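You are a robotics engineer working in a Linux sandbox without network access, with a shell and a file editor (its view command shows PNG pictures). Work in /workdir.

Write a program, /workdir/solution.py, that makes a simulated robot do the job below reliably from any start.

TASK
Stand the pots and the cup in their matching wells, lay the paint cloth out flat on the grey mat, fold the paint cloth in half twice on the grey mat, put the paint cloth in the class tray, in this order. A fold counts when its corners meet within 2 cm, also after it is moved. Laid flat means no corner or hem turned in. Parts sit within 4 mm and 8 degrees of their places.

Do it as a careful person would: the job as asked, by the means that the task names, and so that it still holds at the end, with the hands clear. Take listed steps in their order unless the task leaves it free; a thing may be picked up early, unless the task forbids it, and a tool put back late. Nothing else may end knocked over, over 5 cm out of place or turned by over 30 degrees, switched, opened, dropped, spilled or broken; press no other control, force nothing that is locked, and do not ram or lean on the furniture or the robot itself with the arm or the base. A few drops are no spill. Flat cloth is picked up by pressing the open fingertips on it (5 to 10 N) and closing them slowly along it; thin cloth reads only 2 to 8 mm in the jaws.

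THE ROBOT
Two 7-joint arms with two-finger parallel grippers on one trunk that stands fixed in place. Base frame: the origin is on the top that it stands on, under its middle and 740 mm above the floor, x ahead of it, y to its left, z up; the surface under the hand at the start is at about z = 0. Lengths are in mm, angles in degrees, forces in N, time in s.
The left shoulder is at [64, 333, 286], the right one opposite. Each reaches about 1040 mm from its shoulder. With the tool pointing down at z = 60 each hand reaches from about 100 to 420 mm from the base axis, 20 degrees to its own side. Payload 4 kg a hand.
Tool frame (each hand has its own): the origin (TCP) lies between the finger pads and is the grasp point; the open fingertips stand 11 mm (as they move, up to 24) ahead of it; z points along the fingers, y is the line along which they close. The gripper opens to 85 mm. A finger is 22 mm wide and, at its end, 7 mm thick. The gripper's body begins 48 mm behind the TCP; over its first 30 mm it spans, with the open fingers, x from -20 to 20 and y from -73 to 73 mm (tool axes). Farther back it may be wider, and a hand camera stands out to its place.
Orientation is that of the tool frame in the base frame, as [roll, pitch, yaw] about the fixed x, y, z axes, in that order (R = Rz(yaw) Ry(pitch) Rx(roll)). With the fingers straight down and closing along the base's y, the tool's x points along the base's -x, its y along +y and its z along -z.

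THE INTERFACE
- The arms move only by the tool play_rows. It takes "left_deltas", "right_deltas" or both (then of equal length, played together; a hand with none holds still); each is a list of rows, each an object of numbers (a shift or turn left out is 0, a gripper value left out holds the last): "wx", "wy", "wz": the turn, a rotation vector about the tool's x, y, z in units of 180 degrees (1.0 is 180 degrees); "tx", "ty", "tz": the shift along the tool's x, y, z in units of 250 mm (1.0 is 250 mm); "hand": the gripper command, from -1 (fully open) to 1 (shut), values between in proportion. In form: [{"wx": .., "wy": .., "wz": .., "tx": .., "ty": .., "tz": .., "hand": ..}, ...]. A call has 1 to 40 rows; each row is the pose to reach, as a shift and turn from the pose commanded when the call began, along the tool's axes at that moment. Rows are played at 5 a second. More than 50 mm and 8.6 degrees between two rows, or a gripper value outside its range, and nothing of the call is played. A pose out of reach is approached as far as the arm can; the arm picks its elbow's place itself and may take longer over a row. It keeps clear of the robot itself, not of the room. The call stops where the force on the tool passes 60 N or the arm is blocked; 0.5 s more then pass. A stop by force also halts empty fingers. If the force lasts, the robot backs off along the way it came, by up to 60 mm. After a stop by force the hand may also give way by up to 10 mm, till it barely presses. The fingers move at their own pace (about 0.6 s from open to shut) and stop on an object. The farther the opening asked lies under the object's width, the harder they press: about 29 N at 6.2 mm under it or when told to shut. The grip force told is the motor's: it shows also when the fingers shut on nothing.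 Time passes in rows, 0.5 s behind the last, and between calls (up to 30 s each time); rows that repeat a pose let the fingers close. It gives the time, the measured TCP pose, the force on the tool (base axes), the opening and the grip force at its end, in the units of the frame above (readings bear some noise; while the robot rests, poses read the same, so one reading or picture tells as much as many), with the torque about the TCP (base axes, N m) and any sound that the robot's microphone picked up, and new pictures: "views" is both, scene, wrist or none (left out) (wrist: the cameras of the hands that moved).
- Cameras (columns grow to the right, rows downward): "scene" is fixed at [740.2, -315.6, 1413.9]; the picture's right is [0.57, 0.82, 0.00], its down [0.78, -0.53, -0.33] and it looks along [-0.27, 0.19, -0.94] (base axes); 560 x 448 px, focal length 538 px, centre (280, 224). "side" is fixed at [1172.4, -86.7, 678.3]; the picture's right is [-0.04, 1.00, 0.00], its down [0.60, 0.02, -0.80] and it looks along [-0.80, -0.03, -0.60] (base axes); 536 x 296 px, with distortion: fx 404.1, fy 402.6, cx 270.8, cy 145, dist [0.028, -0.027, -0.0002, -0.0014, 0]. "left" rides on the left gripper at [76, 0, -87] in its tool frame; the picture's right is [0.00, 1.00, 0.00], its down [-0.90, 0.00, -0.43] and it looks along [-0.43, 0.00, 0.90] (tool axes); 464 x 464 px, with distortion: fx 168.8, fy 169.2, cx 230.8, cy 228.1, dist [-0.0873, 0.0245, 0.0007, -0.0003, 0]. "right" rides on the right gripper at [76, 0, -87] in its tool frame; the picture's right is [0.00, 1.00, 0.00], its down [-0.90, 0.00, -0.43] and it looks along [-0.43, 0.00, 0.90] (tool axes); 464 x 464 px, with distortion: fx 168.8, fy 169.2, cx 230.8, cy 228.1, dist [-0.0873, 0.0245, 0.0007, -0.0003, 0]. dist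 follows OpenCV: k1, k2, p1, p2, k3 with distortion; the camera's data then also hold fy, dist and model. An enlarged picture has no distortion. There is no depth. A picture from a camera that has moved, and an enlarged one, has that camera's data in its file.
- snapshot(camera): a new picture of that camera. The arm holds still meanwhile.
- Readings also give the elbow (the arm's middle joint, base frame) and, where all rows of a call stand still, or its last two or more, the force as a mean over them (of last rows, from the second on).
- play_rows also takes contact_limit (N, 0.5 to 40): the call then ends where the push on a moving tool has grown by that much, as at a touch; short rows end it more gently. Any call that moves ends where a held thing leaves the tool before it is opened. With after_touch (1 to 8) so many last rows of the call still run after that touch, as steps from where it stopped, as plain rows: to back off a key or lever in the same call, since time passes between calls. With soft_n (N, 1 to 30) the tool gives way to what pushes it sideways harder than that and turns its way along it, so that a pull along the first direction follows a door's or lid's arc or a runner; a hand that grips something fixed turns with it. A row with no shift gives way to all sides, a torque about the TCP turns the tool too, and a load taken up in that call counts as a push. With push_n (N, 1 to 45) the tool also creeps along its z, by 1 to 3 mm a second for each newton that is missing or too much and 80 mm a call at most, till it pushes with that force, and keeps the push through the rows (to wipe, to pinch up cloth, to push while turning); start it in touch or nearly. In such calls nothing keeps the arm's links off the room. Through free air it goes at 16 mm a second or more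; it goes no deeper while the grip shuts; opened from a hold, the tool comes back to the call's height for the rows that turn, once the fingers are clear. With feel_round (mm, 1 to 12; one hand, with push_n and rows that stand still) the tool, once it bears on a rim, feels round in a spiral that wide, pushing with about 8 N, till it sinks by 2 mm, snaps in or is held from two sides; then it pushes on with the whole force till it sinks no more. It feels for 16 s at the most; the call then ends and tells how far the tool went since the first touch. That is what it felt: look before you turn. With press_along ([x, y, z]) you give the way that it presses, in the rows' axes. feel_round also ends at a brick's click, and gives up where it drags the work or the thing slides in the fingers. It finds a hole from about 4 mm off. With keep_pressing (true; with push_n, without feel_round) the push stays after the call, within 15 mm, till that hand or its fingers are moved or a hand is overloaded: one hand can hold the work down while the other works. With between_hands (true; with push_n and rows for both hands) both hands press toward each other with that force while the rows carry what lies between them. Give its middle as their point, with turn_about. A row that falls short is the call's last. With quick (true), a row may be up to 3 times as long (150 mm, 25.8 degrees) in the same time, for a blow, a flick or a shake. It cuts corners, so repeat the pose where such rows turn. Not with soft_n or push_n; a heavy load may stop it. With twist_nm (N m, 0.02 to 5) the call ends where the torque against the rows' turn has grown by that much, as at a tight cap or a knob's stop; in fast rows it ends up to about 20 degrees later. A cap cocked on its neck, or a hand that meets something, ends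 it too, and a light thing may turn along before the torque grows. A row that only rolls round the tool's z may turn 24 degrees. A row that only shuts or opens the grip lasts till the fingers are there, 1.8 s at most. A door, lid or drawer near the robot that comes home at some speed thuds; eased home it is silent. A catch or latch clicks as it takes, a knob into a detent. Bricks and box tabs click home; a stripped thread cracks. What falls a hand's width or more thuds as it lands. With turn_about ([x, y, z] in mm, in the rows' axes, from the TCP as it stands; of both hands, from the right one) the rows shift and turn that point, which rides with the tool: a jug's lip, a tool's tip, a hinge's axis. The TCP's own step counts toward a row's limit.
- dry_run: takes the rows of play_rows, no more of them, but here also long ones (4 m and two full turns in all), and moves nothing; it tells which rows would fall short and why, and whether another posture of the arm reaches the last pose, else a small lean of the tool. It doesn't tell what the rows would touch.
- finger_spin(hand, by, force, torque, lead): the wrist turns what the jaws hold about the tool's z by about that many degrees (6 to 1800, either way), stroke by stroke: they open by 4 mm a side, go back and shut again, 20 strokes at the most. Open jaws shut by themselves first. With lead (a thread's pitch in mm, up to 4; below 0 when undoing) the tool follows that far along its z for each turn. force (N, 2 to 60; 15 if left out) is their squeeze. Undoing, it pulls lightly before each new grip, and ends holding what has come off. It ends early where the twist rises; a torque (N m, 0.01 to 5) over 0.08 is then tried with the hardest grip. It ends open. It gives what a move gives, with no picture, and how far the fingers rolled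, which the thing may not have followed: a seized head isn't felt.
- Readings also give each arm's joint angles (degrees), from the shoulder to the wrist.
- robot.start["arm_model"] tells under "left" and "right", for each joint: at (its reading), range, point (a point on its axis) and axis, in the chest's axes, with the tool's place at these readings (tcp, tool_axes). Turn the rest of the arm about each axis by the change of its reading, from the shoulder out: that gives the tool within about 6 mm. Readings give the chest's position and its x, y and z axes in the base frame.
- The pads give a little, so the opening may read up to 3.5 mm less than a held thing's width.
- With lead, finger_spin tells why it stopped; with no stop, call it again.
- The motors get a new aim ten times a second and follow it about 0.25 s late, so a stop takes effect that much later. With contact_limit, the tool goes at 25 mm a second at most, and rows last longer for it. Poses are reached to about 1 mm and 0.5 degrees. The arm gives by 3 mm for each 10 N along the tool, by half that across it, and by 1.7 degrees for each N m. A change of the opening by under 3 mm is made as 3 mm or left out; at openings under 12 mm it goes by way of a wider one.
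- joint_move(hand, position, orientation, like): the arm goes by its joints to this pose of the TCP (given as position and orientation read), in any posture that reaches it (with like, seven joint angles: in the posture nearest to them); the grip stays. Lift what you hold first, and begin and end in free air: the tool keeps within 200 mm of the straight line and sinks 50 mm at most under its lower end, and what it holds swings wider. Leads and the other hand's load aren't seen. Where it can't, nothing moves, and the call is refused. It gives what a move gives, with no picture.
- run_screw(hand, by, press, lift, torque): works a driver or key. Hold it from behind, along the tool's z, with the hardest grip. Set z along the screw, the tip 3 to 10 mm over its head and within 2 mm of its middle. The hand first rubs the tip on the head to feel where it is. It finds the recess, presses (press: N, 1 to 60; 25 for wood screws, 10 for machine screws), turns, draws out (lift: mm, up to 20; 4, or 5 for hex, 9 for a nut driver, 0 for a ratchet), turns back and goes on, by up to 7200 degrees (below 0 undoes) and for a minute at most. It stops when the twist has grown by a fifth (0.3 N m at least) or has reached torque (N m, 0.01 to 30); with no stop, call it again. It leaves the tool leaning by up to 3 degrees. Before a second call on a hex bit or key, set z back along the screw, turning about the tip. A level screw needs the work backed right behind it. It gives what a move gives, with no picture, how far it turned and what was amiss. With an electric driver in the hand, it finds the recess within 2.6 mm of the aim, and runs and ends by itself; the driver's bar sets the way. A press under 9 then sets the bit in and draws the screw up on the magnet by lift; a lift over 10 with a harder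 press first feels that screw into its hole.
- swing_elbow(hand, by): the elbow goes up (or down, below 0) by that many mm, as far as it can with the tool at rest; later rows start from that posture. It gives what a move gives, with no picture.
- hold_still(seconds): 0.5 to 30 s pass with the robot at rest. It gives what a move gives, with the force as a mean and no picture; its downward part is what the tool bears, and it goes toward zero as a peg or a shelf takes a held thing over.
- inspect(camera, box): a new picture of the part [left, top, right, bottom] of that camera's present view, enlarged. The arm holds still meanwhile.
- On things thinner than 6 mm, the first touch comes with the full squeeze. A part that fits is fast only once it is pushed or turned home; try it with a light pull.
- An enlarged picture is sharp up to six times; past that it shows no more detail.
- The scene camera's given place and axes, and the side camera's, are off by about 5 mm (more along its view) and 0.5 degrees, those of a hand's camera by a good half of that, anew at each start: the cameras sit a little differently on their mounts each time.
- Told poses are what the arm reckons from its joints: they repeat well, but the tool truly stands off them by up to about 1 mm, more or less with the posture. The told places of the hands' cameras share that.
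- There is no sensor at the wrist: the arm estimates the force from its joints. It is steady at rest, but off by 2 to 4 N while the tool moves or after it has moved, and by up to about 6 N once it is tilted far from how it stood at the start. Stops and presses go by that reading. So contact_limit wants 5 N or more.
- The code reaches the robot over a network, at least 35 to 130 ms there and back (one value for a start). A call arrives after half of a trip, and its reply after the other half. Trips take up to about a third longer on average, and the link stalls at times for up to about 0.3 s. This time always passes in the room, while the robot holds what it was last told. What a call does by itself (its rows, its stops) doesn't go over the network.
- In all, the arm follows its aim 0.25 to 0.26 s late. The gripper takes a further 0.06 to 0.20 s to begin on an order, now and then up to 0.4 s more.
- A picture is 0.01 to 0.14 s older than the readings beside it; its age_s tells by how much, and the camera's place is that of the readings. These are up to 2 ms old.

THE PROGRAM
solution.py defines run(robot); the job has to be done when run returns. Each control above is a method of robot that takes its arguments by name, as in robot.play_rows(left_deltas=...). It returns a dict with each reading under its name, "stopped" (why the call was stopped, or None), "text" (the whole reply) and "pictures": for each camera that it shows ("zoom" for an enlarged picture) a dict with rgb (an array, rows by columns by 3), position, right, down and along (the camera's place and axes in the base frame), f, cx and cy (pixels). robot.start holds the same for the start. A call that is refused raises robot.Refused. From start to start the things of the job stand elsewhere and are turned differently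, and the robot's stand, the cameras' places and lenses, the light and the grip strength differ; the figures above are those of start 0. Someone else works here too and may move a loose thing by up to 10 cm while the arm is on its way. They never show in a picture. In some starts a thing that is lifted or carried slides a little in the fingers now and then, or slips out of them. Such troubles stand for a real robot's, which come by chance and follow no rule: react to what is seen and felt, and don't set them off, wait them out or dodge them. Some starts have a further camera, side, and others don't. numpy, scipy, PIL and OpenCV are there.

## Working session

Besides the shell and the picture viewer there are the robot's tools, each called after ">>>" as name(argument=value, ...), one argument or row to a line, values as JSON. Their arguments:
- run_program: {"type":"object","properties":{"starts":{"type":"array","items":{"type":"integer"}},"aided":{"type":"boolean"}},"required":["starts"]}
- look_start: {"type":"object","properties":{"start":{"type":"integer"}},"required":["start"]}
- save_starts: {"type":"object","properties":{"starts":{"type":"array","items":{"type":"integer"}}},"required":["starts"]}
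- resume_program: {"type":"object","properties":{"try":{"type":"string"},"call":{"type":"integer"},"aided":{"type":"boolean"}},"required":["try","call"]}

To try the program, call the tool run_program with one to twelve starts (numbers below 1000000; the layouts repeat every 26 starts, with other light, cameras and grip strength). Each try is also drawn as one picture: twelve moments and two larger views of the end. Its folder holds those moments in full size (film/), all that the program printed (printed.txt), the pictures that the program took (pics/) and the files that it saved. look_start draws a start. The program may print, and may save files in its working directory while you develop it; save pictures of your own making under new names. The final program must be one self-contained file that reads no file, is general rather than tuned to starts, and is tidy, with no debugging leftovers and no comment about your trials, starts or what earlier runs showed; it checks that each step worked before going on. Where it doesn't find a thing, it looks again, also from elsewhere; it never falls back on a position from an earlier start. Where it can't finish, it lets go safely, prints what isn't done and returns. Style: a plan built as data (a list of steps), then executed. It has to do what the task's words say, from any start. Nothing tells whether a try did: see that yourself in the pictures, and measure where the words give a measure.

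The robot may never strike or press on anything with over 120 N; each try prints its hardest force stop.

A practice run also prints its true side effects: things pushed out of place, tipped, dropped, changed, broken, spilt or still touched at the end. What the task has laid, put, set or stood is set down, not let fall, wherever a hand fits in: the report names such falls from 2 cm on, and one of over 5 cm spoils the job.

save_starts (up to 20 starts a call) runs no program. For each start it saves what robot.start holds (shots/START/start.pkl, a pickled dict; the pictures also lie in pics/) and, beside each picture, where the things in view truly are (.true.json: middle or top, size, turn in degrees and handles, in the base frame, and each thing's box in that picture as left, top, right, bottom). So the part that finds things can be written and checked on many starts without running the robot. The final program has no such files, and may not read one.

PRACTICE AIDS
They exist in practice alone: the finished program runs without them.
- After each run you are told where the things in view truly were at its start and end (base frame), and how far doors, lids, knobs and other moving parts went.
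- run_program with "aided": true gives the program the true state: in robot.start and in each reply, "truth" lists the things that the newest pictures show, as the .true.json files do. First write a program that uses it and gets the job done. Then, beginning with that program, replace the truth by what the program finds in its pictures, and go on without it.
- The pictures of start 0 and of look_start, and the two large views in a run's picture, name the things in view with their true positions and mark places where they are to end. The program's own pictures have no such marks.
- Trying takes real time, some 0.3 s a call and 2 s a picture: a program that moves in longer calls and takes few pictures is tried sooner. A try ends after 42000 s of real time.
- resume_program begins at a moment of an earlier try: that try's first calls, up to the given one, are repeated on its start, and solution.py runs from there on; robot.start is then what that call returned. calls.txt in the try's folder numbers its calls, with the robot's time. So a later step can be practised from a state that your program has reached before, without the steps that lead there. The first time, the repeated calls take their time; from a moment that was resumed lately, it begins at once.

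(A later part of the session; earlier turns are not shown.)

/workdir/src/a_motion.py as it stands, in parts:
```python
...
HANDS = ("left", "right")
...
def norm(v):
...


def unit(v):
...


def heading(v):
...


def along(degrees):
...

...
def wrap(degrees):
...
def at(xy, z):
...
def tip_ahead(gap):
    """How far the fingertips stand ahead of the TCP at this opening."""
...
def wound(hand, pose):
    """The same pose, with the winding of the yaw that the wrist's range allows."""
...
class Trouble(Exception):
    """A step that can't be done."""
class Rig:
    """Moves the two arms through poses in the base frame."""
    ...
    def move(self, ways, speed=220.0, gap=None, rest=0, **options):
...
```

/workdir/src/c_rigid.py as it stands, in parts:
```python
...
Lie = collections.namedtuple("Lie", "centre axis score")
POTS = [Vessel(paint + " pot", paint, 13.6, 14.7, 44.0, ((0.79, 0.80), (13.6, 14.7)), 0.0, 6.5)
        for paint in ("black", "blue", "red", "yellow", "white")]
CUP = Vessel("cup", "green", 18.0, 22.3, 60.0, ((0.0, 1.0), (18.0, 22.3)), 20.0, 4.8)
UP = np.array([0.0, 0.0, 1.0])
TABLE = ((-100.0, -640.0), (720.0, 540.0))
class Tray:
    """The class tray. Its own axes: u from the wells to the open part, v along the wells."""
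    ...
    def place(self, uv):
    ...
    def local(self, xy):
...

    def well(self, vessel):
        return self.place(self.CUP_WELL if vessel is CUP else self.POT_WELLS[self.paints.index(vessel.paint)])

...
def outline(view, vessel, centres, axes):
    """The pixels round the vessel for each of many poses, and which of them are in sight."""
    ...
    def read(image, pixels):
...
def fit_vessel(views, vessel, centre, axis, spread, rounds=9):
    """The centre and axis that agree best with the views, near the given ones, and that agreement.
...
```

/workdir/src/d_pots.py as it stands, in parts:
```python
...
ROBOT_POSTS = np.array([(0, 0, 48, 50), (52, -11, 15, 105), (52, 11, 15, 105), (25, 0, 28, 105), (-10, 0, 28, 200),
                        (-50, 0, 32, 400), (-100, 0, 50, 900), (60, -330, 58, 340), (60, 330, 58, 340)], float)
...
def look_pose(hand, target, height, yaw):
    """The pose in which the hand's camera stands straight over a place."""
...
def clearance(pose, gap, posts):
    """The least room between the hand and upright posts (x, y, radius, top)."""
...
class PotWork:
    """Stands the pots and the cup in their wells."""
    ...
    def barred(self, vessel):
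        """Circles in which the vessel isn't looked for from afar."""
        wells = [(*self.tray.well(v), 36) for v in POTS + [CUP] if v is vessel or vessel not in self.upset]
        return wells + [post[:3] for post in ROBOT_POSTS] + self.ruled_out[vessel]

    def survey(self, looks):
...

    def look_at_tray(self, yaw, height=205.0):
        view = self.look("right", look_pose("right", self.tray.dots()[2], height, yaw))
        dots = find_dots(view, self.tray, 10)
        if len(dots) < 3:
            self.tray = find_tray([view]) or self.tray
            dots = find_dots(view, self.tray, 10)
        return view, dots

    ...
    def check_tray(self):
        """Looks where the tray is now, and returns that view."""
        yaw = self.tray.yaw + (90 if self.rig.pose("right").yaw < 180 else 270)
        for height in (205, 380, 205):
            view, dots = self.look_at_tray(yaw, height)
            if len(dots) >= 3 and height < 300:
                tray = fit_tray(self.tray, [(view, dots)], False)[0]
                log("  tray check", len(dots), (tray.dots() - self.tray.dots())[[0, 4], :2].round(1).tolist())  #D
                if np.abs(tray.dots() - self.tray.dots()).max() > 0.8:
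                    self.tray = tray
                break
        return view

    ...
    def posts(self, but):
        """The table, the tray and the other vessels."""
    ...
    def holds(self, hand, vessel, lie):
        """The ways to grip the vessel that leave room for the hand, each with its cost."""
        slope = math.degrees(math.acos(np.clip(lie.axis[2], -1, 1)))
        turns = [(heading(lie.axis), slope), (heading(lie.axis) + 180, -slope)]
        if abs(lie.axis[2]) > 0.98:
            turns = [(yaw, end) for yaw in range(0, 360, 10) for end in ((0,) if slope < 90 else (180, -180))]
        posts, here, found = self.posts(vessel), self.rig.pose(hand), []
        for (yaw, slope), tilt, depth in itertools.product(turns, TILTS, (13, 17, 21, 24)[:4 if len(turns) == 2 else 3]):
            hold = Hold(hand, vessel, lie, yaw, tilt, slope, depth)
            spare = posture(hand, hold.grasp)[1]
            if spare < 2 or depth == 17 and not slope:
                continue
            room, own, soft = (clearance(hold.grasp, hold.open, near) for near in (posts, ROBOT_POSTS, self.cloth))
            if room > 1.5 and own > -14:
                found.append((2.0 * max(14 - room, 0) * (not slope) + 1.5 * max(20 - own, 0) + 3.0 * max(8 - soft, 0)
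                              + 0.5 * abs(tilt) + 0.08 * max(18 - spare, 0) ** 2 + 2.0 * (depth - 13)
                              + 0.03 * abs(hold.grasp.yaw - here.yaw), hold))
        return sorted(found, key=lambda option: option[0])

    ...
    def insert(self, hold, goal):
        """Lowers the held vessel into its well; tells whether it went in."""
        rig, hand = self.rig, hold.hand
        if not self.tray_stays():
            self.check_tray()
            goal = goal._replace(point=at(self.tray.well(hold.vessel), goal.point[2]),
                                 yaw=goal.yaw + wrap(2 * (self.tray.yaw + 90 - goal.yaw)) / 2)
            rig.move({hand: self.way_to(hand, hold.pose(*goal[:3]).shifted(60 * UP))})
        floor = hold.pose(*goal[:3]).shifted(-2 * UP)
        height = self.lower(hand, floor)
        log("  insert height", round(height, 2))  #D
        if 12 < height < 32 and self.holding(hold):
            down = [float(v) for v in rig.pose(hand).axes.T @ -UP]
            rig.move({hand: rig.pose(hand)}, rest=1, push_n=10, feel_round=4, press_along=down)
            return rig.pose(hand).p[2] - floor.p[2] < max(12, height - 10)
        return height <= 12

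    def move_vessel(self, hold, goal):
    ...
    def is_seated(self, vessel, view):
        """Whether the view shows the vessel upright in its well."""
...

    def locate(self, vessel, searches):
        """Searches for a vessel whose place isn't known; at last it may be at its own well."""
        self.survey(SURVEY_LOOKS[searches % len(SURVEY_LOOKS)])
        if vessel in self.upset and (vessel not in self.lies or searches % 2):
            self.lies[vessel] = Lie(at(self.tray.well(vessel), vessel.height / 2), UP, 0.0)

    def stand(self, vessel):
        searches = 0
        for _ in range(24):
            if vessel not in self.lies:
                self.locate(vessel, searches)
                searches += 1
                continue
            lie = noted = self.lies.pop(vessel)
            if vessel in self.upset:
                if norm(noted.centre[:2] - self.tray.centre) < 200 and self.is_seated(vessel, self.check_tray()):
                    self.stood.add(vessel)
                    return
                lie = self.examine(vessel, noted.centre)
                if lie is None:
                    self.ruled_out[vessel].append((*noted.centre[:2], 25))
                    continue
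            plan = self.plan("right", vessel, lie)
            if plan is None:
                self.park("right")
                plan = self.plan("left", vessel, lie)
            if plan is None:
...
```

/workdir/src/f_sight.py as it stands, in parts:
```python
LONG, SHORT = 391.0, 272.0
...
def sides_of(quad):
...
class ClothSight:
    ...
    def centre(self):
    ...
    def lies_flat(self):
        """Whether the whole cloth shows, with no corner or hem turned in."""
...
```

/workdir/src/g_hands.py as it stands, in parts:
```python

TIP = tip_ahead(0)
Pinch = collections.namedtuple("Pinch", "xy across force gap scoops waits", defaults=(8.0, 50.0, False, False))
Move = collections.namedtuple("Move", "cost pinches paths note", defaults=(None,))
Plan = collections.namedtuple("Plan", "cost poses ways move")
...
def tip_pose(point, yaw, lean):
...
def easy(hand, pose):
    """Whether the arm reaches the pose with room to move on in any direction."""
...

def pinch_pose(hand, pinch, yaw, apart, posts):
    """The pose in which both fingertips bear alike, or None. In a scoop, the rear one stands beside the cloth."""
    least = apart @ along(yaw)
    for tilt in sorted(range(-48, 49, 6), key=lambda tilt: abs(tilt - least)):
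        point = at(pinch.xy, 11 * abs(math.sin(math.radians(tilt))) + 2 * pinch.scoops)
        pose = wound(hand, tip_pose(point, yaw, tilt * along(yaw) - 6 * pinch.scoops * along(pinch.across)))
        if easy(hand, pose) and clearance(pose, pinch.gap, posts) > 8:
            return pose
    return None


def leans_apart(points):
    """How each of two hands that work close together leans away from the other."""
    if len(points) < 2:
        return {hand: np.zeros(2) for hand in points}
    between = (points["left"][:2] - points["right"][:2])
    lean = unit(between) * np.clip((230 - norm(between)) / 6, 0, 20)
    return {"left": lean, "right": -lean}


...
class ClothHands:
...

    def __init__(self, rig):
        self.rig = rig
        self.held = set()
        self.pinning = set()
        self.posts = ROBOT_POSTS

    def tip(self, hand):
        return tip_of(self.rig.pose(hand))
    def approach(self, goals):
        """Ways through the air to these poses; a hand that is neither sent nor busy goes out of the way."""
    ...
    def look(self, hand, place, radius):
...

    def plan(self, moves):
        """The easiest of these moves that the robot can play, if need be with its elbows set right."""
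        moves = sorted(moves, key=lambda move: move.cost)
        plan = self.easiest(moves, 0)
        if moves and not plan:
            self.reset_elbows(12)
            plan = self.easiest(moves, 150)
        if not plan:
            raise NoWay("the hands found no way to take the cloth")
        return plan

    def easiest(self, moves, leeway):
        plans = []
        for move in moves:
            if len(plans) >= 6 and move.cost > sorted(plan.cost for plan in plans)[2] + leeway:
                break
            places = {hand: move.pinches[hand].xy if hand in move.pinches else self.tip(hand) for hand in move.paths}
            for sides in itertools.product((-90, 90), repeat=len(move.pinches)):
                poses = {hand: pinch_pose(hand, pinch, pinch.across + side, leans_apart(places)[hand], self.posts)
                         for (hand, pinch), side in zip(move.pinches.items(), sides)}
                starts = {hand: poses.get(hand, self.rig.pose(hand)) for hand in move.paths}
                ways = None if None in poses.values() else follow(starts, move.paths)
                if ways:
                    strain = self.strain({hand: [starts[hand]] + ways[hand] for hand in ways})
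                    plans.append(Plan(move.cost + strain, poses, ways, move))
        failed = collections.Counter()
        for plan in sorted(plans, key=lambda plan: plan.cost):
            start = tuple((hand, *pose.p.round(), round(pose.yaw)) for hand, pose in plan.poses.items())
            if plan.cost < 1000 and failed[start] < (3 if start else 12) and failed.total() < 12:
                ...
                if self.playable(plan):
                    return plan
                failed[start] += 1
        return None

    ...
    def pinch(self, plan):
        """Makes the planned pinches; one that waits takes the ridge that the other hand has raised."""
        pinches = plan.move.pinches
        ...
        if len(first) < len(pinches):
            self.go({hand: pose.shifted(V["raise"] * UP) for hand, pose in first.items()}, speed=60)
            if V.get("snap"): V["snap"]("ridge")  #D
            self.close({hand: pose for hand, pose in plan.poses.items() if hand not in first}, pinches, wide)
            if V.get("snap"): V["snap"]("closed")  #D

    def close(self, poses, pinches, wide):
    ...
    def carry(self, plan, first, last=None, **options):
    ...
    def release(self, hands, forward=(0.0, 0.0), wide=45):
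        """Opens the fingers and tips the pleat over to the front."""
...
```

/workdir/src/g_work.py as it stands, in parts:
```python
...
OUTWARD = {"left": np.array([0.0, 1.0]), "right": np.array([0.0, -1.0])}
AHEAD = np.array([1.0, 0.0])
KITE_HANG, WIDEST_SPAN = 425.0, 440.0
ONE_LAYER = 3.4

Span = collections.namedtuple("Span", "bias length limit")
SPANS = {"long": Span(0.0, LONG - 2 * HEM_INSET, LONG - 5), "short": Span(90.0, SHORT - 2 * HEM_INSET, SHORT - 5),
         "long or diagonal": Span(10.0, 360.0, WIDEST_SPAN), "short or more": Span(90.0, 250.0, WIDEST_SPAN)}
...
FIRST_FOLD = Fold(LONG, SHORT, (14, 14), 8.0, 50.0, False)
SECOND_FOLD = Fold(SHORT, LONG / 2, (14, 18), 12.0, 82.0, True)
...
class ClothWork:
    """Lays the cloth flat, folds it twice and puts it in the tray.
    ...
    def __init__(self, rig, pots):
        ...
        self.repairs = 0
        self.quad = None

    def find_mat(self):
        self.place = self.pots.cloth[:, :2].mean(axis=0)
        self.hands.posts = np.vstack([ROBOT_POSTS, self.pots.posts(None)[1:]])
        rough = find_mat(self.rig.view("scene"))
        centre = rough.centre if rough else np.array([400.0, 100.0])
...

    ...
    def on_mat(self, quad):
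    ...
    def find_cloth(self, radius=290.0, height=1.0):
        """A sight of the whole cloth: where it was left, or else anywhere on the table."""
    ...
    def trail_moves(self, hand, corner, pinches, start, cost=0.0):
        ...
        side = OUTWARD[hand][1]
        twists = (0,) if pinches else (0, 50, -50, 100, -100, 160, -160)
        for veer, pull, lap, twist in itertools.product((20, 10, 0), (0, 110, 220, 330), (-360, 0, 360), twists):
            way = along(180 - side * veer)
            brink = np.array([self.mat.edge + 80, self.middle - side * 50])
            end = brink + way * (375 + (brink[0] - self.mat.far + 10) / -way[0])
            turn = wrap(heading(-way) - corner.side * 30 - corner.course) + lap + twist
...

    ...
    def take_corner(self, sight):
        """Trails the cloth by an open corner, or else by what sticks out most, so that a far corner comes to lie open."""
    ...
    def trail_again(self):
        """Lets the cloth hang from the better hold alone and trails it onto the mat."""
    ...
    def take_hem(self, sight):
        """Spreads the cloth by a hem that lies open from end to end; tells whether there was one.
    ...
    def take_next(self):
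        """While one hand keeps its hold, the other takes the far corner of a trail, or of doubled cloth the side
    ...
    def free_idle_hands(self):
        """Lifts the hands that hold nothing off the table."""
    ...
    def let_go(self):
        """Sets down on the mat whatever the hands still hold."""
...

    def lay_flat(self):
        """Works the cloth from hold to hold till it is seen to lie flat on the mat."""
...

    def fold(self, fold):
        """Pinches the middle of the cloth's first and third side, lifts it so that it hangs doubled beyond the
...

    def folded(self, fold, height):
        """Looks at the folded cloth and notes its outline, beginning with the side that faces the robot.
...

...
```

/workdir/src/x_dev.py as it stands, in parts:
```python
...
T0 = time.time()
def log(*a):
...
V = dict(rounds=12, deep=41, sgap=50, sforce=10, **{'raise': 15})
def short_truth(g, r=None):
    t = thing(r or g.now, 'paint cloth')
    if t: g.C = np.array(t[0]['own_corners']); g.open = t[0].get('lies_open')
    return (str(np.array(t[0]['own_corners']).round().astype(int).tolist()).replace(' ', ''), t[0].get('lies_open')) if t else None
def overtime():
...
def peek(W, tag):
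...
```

View /workdir/v/a.png

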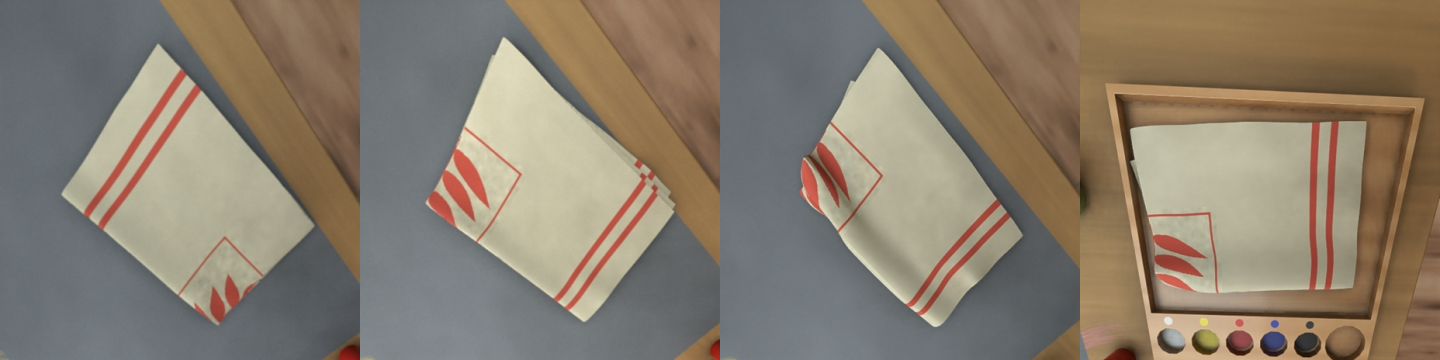

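```bash
cd /workdir; grep 'TRAY' runs/033_start13/log.txt; cp src/g_work.py src/old_g_work033.txt; python3 - <<'E'
import re
def sub(f,a,b,n=1):
    s=open(f).read(); assert s.count(a)>=1,(f,a); assert n!=1 or s.count(a)==1,(f,a,s.count(a)); open(f,'w').write(s.replace(a,b))
W='src/g_work.py'; H='src/g_hands.py'; P='src/d_pots.py'
# hands: ground level, constants
sub(H,'V["raise"]','RIDGE_RAISE'); sub(H,'TIP = tip_ahead(0)\n','TIP = tip_ahead(0)\nRIDGE_RAISE = 15.0\n')
sub(H,'''            if V.get("snap"): V["snap"]("ridge")  #D\n''',''); sub(H,'''            if V.get("snap"): V["snap"]("closed")  #D\n''','')
s=open(H).read()
a=s.index('def pinch_pose'); b=s.index('def leans_apart')
s=s[:a]+s[b:]
s=s.replace('''    def __init__(self, rig):
        self.rig = rig
        self.held = set()
        self.pinning = set()
        self.posts = ROBOT_POSTS
''','''    def __init__(self, rig):
        self.rig = rig
        self.held = set()
        self.pinning = set()
        self.posts = ROBOT_POSTS
        self.tray = None
''')
s=s.replace('''    def plan(self, moves):
        """The easiest''','''    def pinch_pose(self, hand, pinch, yaw, apart):
        """The pose in which both fingertips bear alike, or None. In a scoop, the rear one stands beside the cloth."""
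        least, ground = apart @ along(yaw), Tray.FLOOR * self.tray.holds(pinch.xy)
        for tilt in sorted(range(-48, 49, 6), key=lambda tilt: abs(tilt - least)):
            point = at(pinch.xy, ground + 11 * abs(math.sin(math.radians(tilt))) + 2 * pinch.scoops)
            pose = wound(hand, tip_pose(point, yaw, tilt * along(yaw) - 6 * pinch.scoops * along(pinch.across)))
            if easy(hand, pose) and clearance(pose, pinch.gap, self.posts) > 8:
                return pose
        return None

    def plan(self, moves):
        """The easiest''')
s=s.replace('pinch_pose(hand, pinch, pinch.across + side, leans_apart(places)[hand], self.posts)','self.pinch_pose(hand, pinch, pinch.across + side, leans_apart(places)[hand])')
open(H,'w').write(s)
sub('src/c_rigid.py','''    def well(self, vessel):''','''    def holds(self, xy, margin=0.0):
        """Whether these places all lie in the tray's open part."""
        return bool((np.abs(self.local(xy) - self.BAY) < self.BAY_SIZE / 2 + margin).all())

    def well(self, vessel):''')
# work
sub(W,'''        self.hands.posts = np.vstack([ROBOT_POSTS, self.pots.posts(None)[1:]])\n''','''        self.note_tray()\n''')
sub(W,'''    def find_mat(self):\n''','''    def note_tray(self):
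        self.hands.tray, self.hands.posts = self.pots.tray, np.vstack([ROBOT_POSTS, self.pots.posts(None)[2:]])

    def find_mat(self):\n''')
sub(W,'''            brink = np.array([self.mat.edge + 80, self.middle - side * 50])\n''','''            brink = np.array([self.mat.edge + 80, lane])\n''')
sub(W,'''        twists = (0,) if pinches else (0, 50''','''        lane = self.middle + 50 if hand == "right" else max(-50, self.mat.centre[1] - 170)
        twists = (0,) if pinches else (0, 50''')
s=open(W).read()
a=s.index('    def folded(self, fold, height)')
s=s[:a]+'''    def shows_fold(self, fold, height):
        """Looks at the folded cloth and notes its outline, beginning with the side that faces the robot.
        Tells whether that is so near to the half of what was folded that the layers' corners must meet."""
        sight = self.find_cloth(0.55 * fold.length + 50, height)
        quad = sight.outline()
        self.quad = min((np.roll(quad, k, axis=0) for k in range(4)), key=lambda quad: quad[:2, 0].sum())
        excess = sides_of(self.quad) - [fold.length, fold.width / 2] * 2
        filled = sight.share * LONG * SHORT / cv2.contourArea(self.quad.astype(np.float32))
        log("FOLDED excess", excess.round(1), round(sight.share, 3), round(filled, 3), "TRUE", mismatch(self.rig))  #D
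        return bool((excess < SLACK * 2).all()) and excess.min() > -12 and abs(filled - 1) < 0.05

    def fold_once(self):
        self.fold(FIRST_FOLD)
        self.hands.release(HANDS, -AHEAD)

    def is_folded_once(self):
        return self.shows_fold(FIRST_FOLD, 2) and self.on_mat(self.quad)

    def fold_twice(self):
        self.fold(SECOND_FOLD)
        self.hands.release(HANDS, wide=44)

    def is_folded_twice(self):
        return self.shows_fold(SECOND_FOLD, 4) and self.on_mat(self.quad)

    def put_in_tray(self):
        """Scoops up the last fold with both hands and draws the cloth over the tray's far wall into the tray."""
        self.pots.check_tray()
        self.note_tray()
        tray, spine = self.pots.tray, self.quad[:2][np.argsort(-self.quad[:2, 1])]
        line = unit(spine[0] - spine[1])
        inward, half = along(heading(line) - 90), norm(spine[0] - spine[1]) / 2 - 18
        hang, turn = SHORT / 2 - SCOOP_DEPTH, wrap(tray.yaw - heading(inward))
        stages = [(137, hang + 55), (137, hang + 7), (102, hang + 5), (122 - hang, 30), (97 - hang, 13)]
        pinches, paths = {}, {}
        for hand in HANDS:
            v = OUTWARD[hand][1] * half
            xy = spine.mean(axis=0) + v * line + SCOOP_DEPTH * inward
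            pinches[hand] = Pinch(xy - 21 * inward, heading(inward), force=10.0, gap=50.0, scoops=True)
            lift = ((0, 30), (0.6 * hang, 0.8 * hang), (hang, hang + 55))
            paths[hand] = [(at(xy + ahead * inward, z), 0) for ahead, z in lift]
            paths[hand] += [(at(tray.place((u, v)), z), turn) for u, z in stages]
        plan = self.hands.plan([Move(0, pinches, paths)])
        self.hands.pinch(plan)
        self.hands.carry(plan, 0, 1, speed=80)
        self.hands.carry(plan, 1, 4, speed=130, rest=2)
        peek(self, "trayhang")  #D
        self.hands.carry(plan, 4, speed=80)
        self.hands.release(HANDS, -0.5 * along(tray.yaw), 36)
        self.place = tray.place(Tray.BAY)

    def is_in_tray(self):
        return self.shows_fold(SECOND_FOLD, Tray.FLOOR + 4) and self.pots.tray.holds(self.quad, 6)
'''
s=s.replace('ONE_LAYER = 3.4\n','ONE_LAYER = 3.4\nSCOOP_DEPTH = 41.0\nSLACK = (16.0, 11.0)\n')
a=s.index('    def lay_flat(self)'); b=s.index('    def fold(self, fold)')
s=s[:a]+'''    def is_flat(self):
        self.sighted = self.find_cloth()
        self.quad = np.array([corner.xy for corner in self.sighted.frame])
        return self.sighted.lies_flat() and self.on_mat(self.quad)

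    def lay_flat(self):
        """Works the cloth from hold to hold till it is seen to lie flat on the mat."""
        mishaps = 0
        for _ in range(V["rounds"]):
            try:
                if not self.hands.held:
                    if self.is_flat():
                        log("FLAT", self.rig.now["t"], self.rig.open)  #D
                        return
                    if not self.take_hem(self.sighted):
                        self.take_corner(self.sighted)
                    mishaps = 0
                elif self.laid:
                    self.take_next()
                    mishaps = 0
                else:
                    self.trail_again()
            except Mishap as mishap:
                log("MISHAP", mishap)  #D
                self.free_idle_hands()
                mishaps += 1
                if mishaps > 1 or isinstance(mishap, NoWay):
                    self.laid = None
                if mishaps > 2:
                    self.let_go()
                    mishaps = 0
        raise Trouble("the cloth wouldn't lie flat")

'''+s[b:]
s=s.replace('        self.quad = None\n','        self.sighted = None\n        self.quad = None\n')
open(W,'w').write(s)
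# pots
sub(P,'''        posts, here, found = self.posts(vessel), self.rig.pose(hand), []
''','''        posts, here, found = self.posts(vessel), self.rig.pose(hand), []
        near = self.cloth[np.linalg.norm(self.cloth[:, :2] - lie.centre[:2], axis=1) < vessel.rim + 45, :2]
        best_depth = 21 if len(near) and len(turns) > 2 else 13
''')
sub(P,'''            room, own, soft = (clearance(hold.grasp, hold.open, near) for near in (posts, ROBOT_POSTS, self.cloth))
''','''            room, own, soft = (clearance(hold.grasp, hold.open, some) for some in (posts, ROBOT_POSTS, self.cloth))
            fingers = hold.point[:2] + np.outer((-1, 1), hold.open / 2 * along(yaw + 90))
            on_cloth = (np.linalg.norm(near[:, None] - fingers, axis=2) < 20).sum()
''')
sub(P,'''0.08 * max(18 - spare, 0) ** 2 + 2.0 * (depth - 13)
                              + 0.03''','''0.08 * max(18 - spare, 0) ** 2 + 3.0 * abs(depth - best_depth)
                              + 3.0 * on_cloth + 0.03''')
sub(P,'''        return wells + [post[:3] for post in ROBOT_POSTS] + self.ruled_out[vessel]
''','''        heap = [post[:3] for post in self.cloth if post[3] > 40 and vessel not in self.upset]
        return wells + heap + [post[:3] for post in ROBOT_POSTS] + self.ruled_out[vessel]
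''')
sub(P,'if 12 < height < 32 and','if 7 < height < 32 and')
sub(P,'''            return rig.pose(hand).p[2] - floor.p[2] < max(12, height - 10)
        return height <= 12
''','''            log("  felt", round(rig.pose(hand).p[2] - floor.p[2], 1))  #D
            return rig.pose(hand).p[2] - floor.p[2] < max(9, height - 10)
        return height <= 7
''')
sub(P,'''    def look_at_tray(self, yaw, height=205.0):
        view = self.look("right", look_pose("right", self.tray.dots()[2], height, yaw))''','''    def look_at_tray(self, yaw, height, beyond=0.0):
        view = self.look("right", look_pose("right", self.tray.place(Tray.DOTS[2] + (beyond, 0)), height, yaw))''')
sub(P,'''        for height in (205, 380, 205):
            view, dots = self.look_at_tray(yaw, height)''','''        for height in (200, 380, 200):
            view, dots = self.look_at_tray(yaw, height, 55)''')
sub(P,'''    def locate(self, vessel, searches):''','''    def restand(self):
        """Looks at the wells once more, and stands again what is no longer in its own."""
        view = self.check_tray()
        self.stood = {vessel for vessel in VESSELS if self.is_seated(vessel, view)}
        for vessel in VESSELS:
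            if vessel not in self.stood:
                self.lies[vessel] = Lie(at(self.tray.well(vessel), vessel.height / 2), UP, 0.0)
                self.stand(vessel)

    def locate(self, vessel, searches):''')
sub(P,'POTS + [CUP]','VESSELS',0)
sub('src/c_rigid.py','UP = np.array','VESSELS = [CUP] + POTS\nUP = np.array')
sub(P,'''                    self.stood.add(vessel)
''','''                    self.stood.add(vessel)
                    log("STOOD", vessel.name, self.rig.now["t"], "empty:", [(v.paint, round(fit_vessel([self.rig.view("right")], v._replace(height=v.height - 14, foot=v.foot + 1.2), at(self.tray.well(v), 20 + (v.height - 14) / 2), UP, (3, 0, 0), 5).score, 2)) for v in VESSELS if v not in self.stood and vessel is CUP])  #D
''')
sub(P,'''        for _ in range(24):
''','''        for _ in range(24):
            overtime()  #D
''')
E
cat > src/h_plan.py <<'E'


Step = collections.namedtuple("Step", "what do check builds_on_last", defaults=(None, False))
SETBACKS = 8


def make_plan(pots, cloth):
    """The job's steps. One with no check of its own goes on till it sees that it is done."""
    return [Step("find the tray and its wells", pots.find_wells),
            *[Step(f"stand the {vessel.name} in its well", functools.partial(pots.stand, vessel)) for vessel in VESSELS],
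            Step("find the grey mat", cloth.find_mat),
            Step("lay the cloth flat on the mat", cloth.lay_flat),
            Step("fold the cloth once", cloth.fold_once, cloth.is_folded_once, True),
            Step("fold the cloth a second time", cloth.fold_twice, cloth.is_folded_twice, True),
            Step("put the cloth in the tray", cloth.put_in_tray, cloth.is_in_tray, True),
            Step("see that the pots and the cup still stand in their wells", pots.restand)]


def worked(step, cloth):
    try:
        step.do()
        return step.check is None or step.check()
    except Mishap as mishap:
        log("MISHAP", mishap)  #D
        cloth.let_go()
        return False


def execute(plan, cloth):
    """Does the steps in turn. After a setback it goes back to the last step whose result still holds."""
    index = setbacks = 0
    try:
        while index < len(plan):
            if worked(plan[index], cloth):
                log("DONE", plan[index].what, cloth.rig.now["t"])  #D
                index += 1
                continue
            setbacks += 1
            log("SETBACK", plan[index].what, cloth.rig.now["t"])  #D
            if setbacks > SETBACKS:
                raise Trouble("too many setbacks")
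            while plan[index].builds_on_last and not (plan[index - 1].check and plan[index - 1].check()):
                index -= 1
    except (Trouble, Mishap) as trouble:
        print(f"Stopped: {trouble}. Not done:", "; ".join(step.what for step in plan[index:]))
        log("TROUBLE", trouble)  #D


def run(robot):
    rig = Rig(robot)
    pots = PotWork(rig)
    cloth = ClothWork(rig, pots)
    try:  #D
        execute(make_plan(pots, cloth), cloth)
    except Exception:  #D
        import traceback; log(traceback.format_exc())  #D
    cloth.withdraw()
    log("END", rig.now["t"], round(time.time() - T0))  #D
E
python3 - <<'E'
def sub(f,a,b,n=1):
    s=open(f).read(); assert s.count(a)==1,(f,a,s.count(a)); open(f,'w').write(s.replace(a,b))
sub('src/g_work.py','''    def is_flat(self):''','''    def withdraw(self):
        """Lets go of the cloth and takes both hands out of the way."""
        self.let_go()
        aside = self.hands.approach({})
        if aside:
            self.rig.move(aside)

    def is_flat(self):''')
E
cat >> src/x_dev.py <<'E'
def mismatch(g):
    if not hasattr(g, 'C'): return None
    C = g.C[:, :2]
    return round(norm(C[0] - C[1])), round(norm(C[2] - C[3])), round(max(norm(p - q) for p in C for q in C))
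E
sed -i 's/^V = dict.*/V = dict(rounds=20, cap=6000)/' src/x_dev.py; sed -i 's/g.open = t\[0\].get/g.open = t[0].get/' src/x_dev.py; ./build.sh h_plan; cat t10.py fake.py
```

```text
TRAY outline [[-61.0, 108.0], [-26.0, -97.0], [108.0, -83.0], [97.0, 113.0]]
import sys; sys.path.insert(0,'/workdir')
import re, solution as S, numpy as np, dev, time, os, fake, cv2, inspect
def render(mat,xy,course,side,poly):
    G=S.Grid((-100,-800),(1000,800),1.0); im=np.zeros(G.x.shape+(3,),np.float32); im[:]=(166,136,97); im[G.x>mat[0]+288]=(160,128,107)
    im[(abs(G.x-mat[0])<250)&(abs(G.y-mat[1])<270)]=(125,135,143)
    d=np.stack([G.x-xy[0],G.y-xy[1]],-1); a=d@S.along(course); b=d@S.along(course+90*side)
    M=np.zeros((300,420),np.uint8); cv2.fillPoly(M,[np.array(poly,np.int32)],1)
    ins=(a>=0)&(b>=0)&(a<391)&(b<272); ins[ins]=M[b[ins].astype(int),a[ins].astype(int)]>0
    im[ins]=(222,217,192); e=np.minimum(a,391-a); im[ins&((abs(e-26)<3.5)|(abs(e-41.5)<3.5))]=(205,98,82)
    return S.View(dict(rgb=im,position=(-100,-800,1e6),right=(0,1,0),down=(1,0,0),along=(0,0,-1),f=1e6,cx=0.5,cy=0.5))
rng=np.random.default_rng(1)
for i in map(int,sys.argv[1:]):
    os.makedirs(f'/tmp/x_start{i}',exist_ok=True); os.chdir(f'/tmp/x_start{i}')
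    R=fake.Fake(i,S); T=dev.true(i); mat=np.array(T['grey']['top'])[:2]; R.start['truth']=[T['grey']]; R.st['truth']=[T['paint']]; R.snapshot=lambda **k:{'truth':[T['paint']]}
    st={'n':0}
    def zoom(g,hand,place,radius):
        fs=[x.function for x in inspect.stack()]; f=[x for x in inspect.stack() if x.function in('take_next','lay_flat','fold_once','fold_twice','put_in_tray')][0]; W=f.frame.f_locals.get('self'); f=f.function
        R_=lambda *a: render(mat,*a)
        if f=='lay_flat' and W.place[1]<-250: return R_(np.array(T['paint']['own_corners'][3][:2]),-52+rng.normal()*8,-1,[(0,0),(200,0),(200,200),(0,150)])
        if f=='lay_flat':
            st['flat']=st.get('flat',0)+1; k=st['flat']
            if k==1: return R_(np.array([W.mat.far-28,W.middle+195]),-90,-1,[[(20,0),(391,0),(391,272),(0,272),(0,20)],[(0,0),(391,0),(391,252),(371,272),(0,272)]][i%2])
            if st['span']<300: return R_(np.array([W.mat.far-28,W.middle+136]),180,1,[(0,0),(391,0),(391,272),(0,272)])
            return R_(np.array([W.mat.far-28,W.middle+195]),-90,-1,[(0,0),(391,0),(391,272),(0,272)])
        if f=='take_next':
            (h,)=W.hands.held; t=W.hands.tip(h)[:2]; st['n']+=1; s=S.OUTWARD[h][1]
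            if W.laid=='trailed': w=S.unit(W.place-t); return R_(t+w*365,S.heading(-w)+35+rng.normal()*15,-1,[(0,0),(150,0),(240,170),(0,130)])
            if st['n']==2: c=np.array([t[0]-200,W.middle-s*85]); return R_(c,S.heading(t-c),-s,[(0,0),(300,0),(0,200)])
            if st['span']<300: return R_(np.array([W.mat.edge-322,W.middle+136]),0,-1,[(0,0),(322,0),(322,272),(0,272)])
            return R_(np.array([W.mat.edge-203,W.middle+195]),-90,1,[(0,0),(391,0),(391,203),(0,203)])
        if f=='fold_once': return R_(W.place+(97,-136),180,-1,[(0,0),(195,0),(195,272),(0,272)])
        return R_(W.place+(68,-97),90,1,[(0,0),(195,0),(195,120),(0,120)])
    def stretch(H,limit):
        st['span']=415 if st['n']==1 else 255 if limit<300 else 372
        b=H.tip('left')-H.tip('right'); step=S.unit(b)*(st['span']-S.norm(b))/2
        H.rig.move({h:H.rig.pose(h).shifted(s*step) for h,s in zip(S.HANDS,(1,-1))}); return st['span']
    S.ClothHands.stretch=stretch
    S.Rig.zoom=zoom
    S.Rig.view=lambda g,c: render(mat,(0,0),0,1,[(0,0),(1,0),(1,1)])
    def wells(P): P.cloth=np.array([T['paint']['centre']]); P.tray=S.Tray(T['tray']['centre'][:2],0,[v.paint for v in S.POTS]); P.stood=set(S.POTS+[S.CUP])
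    S.PotWork.find_wells=wells
    S.PotWork.check_tray=lambda P:None
    def log(*a):
        if not str(a[0]).startswith(('     .','   dry','       !','PINCH','SPAN','MISM','PEEK','SIGHT','/tmp','V','   sides','MAT','FOLD','TRAY')): print(*[re.sub(r'\(\{?.*Corner.*\)\)?,? ?','',str(x))[:200] for x in a])
    S.log=log
    print('=====',i,mat); t=time.time(); S.run(R); print(round(time.time()-t))
"""kinematic stand-in for the robot (no physics)"""
import numpy as np, dev, copy
from scipy.spatial.transform import Rotation as Ro
class Fake:
    class Refused(Exception): pass
    def __init__(s, i, S):
        s.S=S; s.start=dev.shot(i); s.st={k:v for k,v in s.start.items() if k not in('pictures','arm_model')}; s.st['stopped']=None; s.st['text']=''
        s.yaw={h:S.Rig(s).pose(h).yaw for h in S.HANDS}; s.worst=99
    def _set(s,h,p,R):
        S=s.S; s.st[h+'_position']=[round(float(v),2) for v in p]; s.st[h+'_orientation']=list(Ro.from_matrix(R).as_euler('xyz',degrees=True))
        up=-R[:,2]; pose=S.Pose(p,0,S.unit(up[:2])*np.degrees(np.arccos(min(up[2],1)))); y=S.heading((pose.axes@S.FINGERS_DOWN).T@-R[:,0])
        s.yaw[h]+=S.wrap(y-s.yaw[h]); j,sp=S.posture(h,pose.but(yaw=s.yaw[h]))
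        if sp<0: print('   !! out of reach',h,np.round(p),round(s.yaw[h]),pose.lean.round(),round(sp),None if j is None else np.round(j))
        if j: s.st[h+'_joint angles']=j
    def play_rows(s,**k):
        for h in s.S.HANDS:
            rows=k.get(h+'_deltas')
            if not rows: continue
            p=np.array(s.st[h+'_position']); R=Ro.from_euler('xyz',s.st[h+'_orientation'],degrees=True).as_matrix(); lp,lR=p,R
            for r in rows:
                q=p+R@np.array([r['tx'],r['ty'],r['tz']])*250; Q=R@Ro.from_rotvec(np.array([r['wx'],r['wy'],r['wz']])*np.pi).as_matrix()
                if np.linalg.norm(q-lp)>50.01 or np.degrees(Ro.from_matrix(lR.T@Q).magnitude())>8.61: print('   !! row too long',np.linalg.norm(q-lp),np.degrees(Ro.from_matrix(lR.T@Q).magnitude()))
                s._set(h,q,Q); lp,lR=q,Q
                if 'hand' in r: s.st[h+'_finger_gap']=max((1-r['hand'])*42.5,2.0)
            n=len(rows)
        s.st['t']=round(s.st['t']+n*0.2+0.6,1)
        return dict(s.st)
    def joint_move(s,hand,position,orientation,like):
        s.yaw[hand]=s.S.wound(hand,s.S.Pose(position,orientation[2]+180)).yaw
        s._set(hand,np.array(position),Ro.from_euler('xyz',orientation,degrees=True).as_matrix()); return dict(s.st)
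    def dry_run(s,**k): return {'text':'ok'}
    def inspect(s,**k): return {}
    def snapshot(s,**k): return {}
```

```bash
cd /workdir; python3 - <<'E'
s=open('t10.py').read()
s=s.replace("('take_next','lay_flat','fold_once','fold_twice','put_in_tray')","('take_next','lay_flat','is_folded_once','is_folded_twice','is_in_tray')").replace("if f=='fold_once'","if f=='is_folded_once'").replace("(195,120),(0,120)])","(195,136),(0,136)])")
s=s.replace("P.stood=set(S.POTS+[S.CUP])","P.stood=set(S.VESSELS)").replace("    S.PotWork.check_tray=lambda P:None","    S.PotWork.check_tray=lambda P:None; S.PotWork.stand=lambda P,v:None; S.PotWork.restand=lambda P:None")
s=s.replace("'FOLD','TRAY')","'DONE s','DONE','   press','  plan','FOLD','FLAT')")
open('t10.py','w').write(s)
E
(python3 t10.py 0 2 5 6 16 > /tmp/a.txt 2>&1 &  python3 t10.py 8 22 13 4 15 > /tmp/b.txt 2>&1; wait); cat /tmp/a.txt /tmp/b.txt | cut -c1-160 | tr '\n' '|'
```

```text
===== 0 [410. 120.]|END 245.2 9|9|===== 2 [410. 220.]|   !! out of reach right [ 432. -330.  318.] 360 [-0.  0.] -5 [ -0.   9.   0.  95.   0.  76. 180.]|END 247.4 18|9|===== 5 [410. 170.]|END 251.4 27|9|===== 6 [410. 170.]|END 242.0 36|9|===== 16 [410. 170.]|END 244.4 44|8|===== 8 [410. 170.]|END 244.8 9|9|===== 22 [360.  20.]|END 251.2 18|9|===== 13 [410. 170.]|END 246.8 27|9|===== 4 [410. 170.]|END 242.4 35|8|===== 15 [410. 170.]|END 247.0 43|8|
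```

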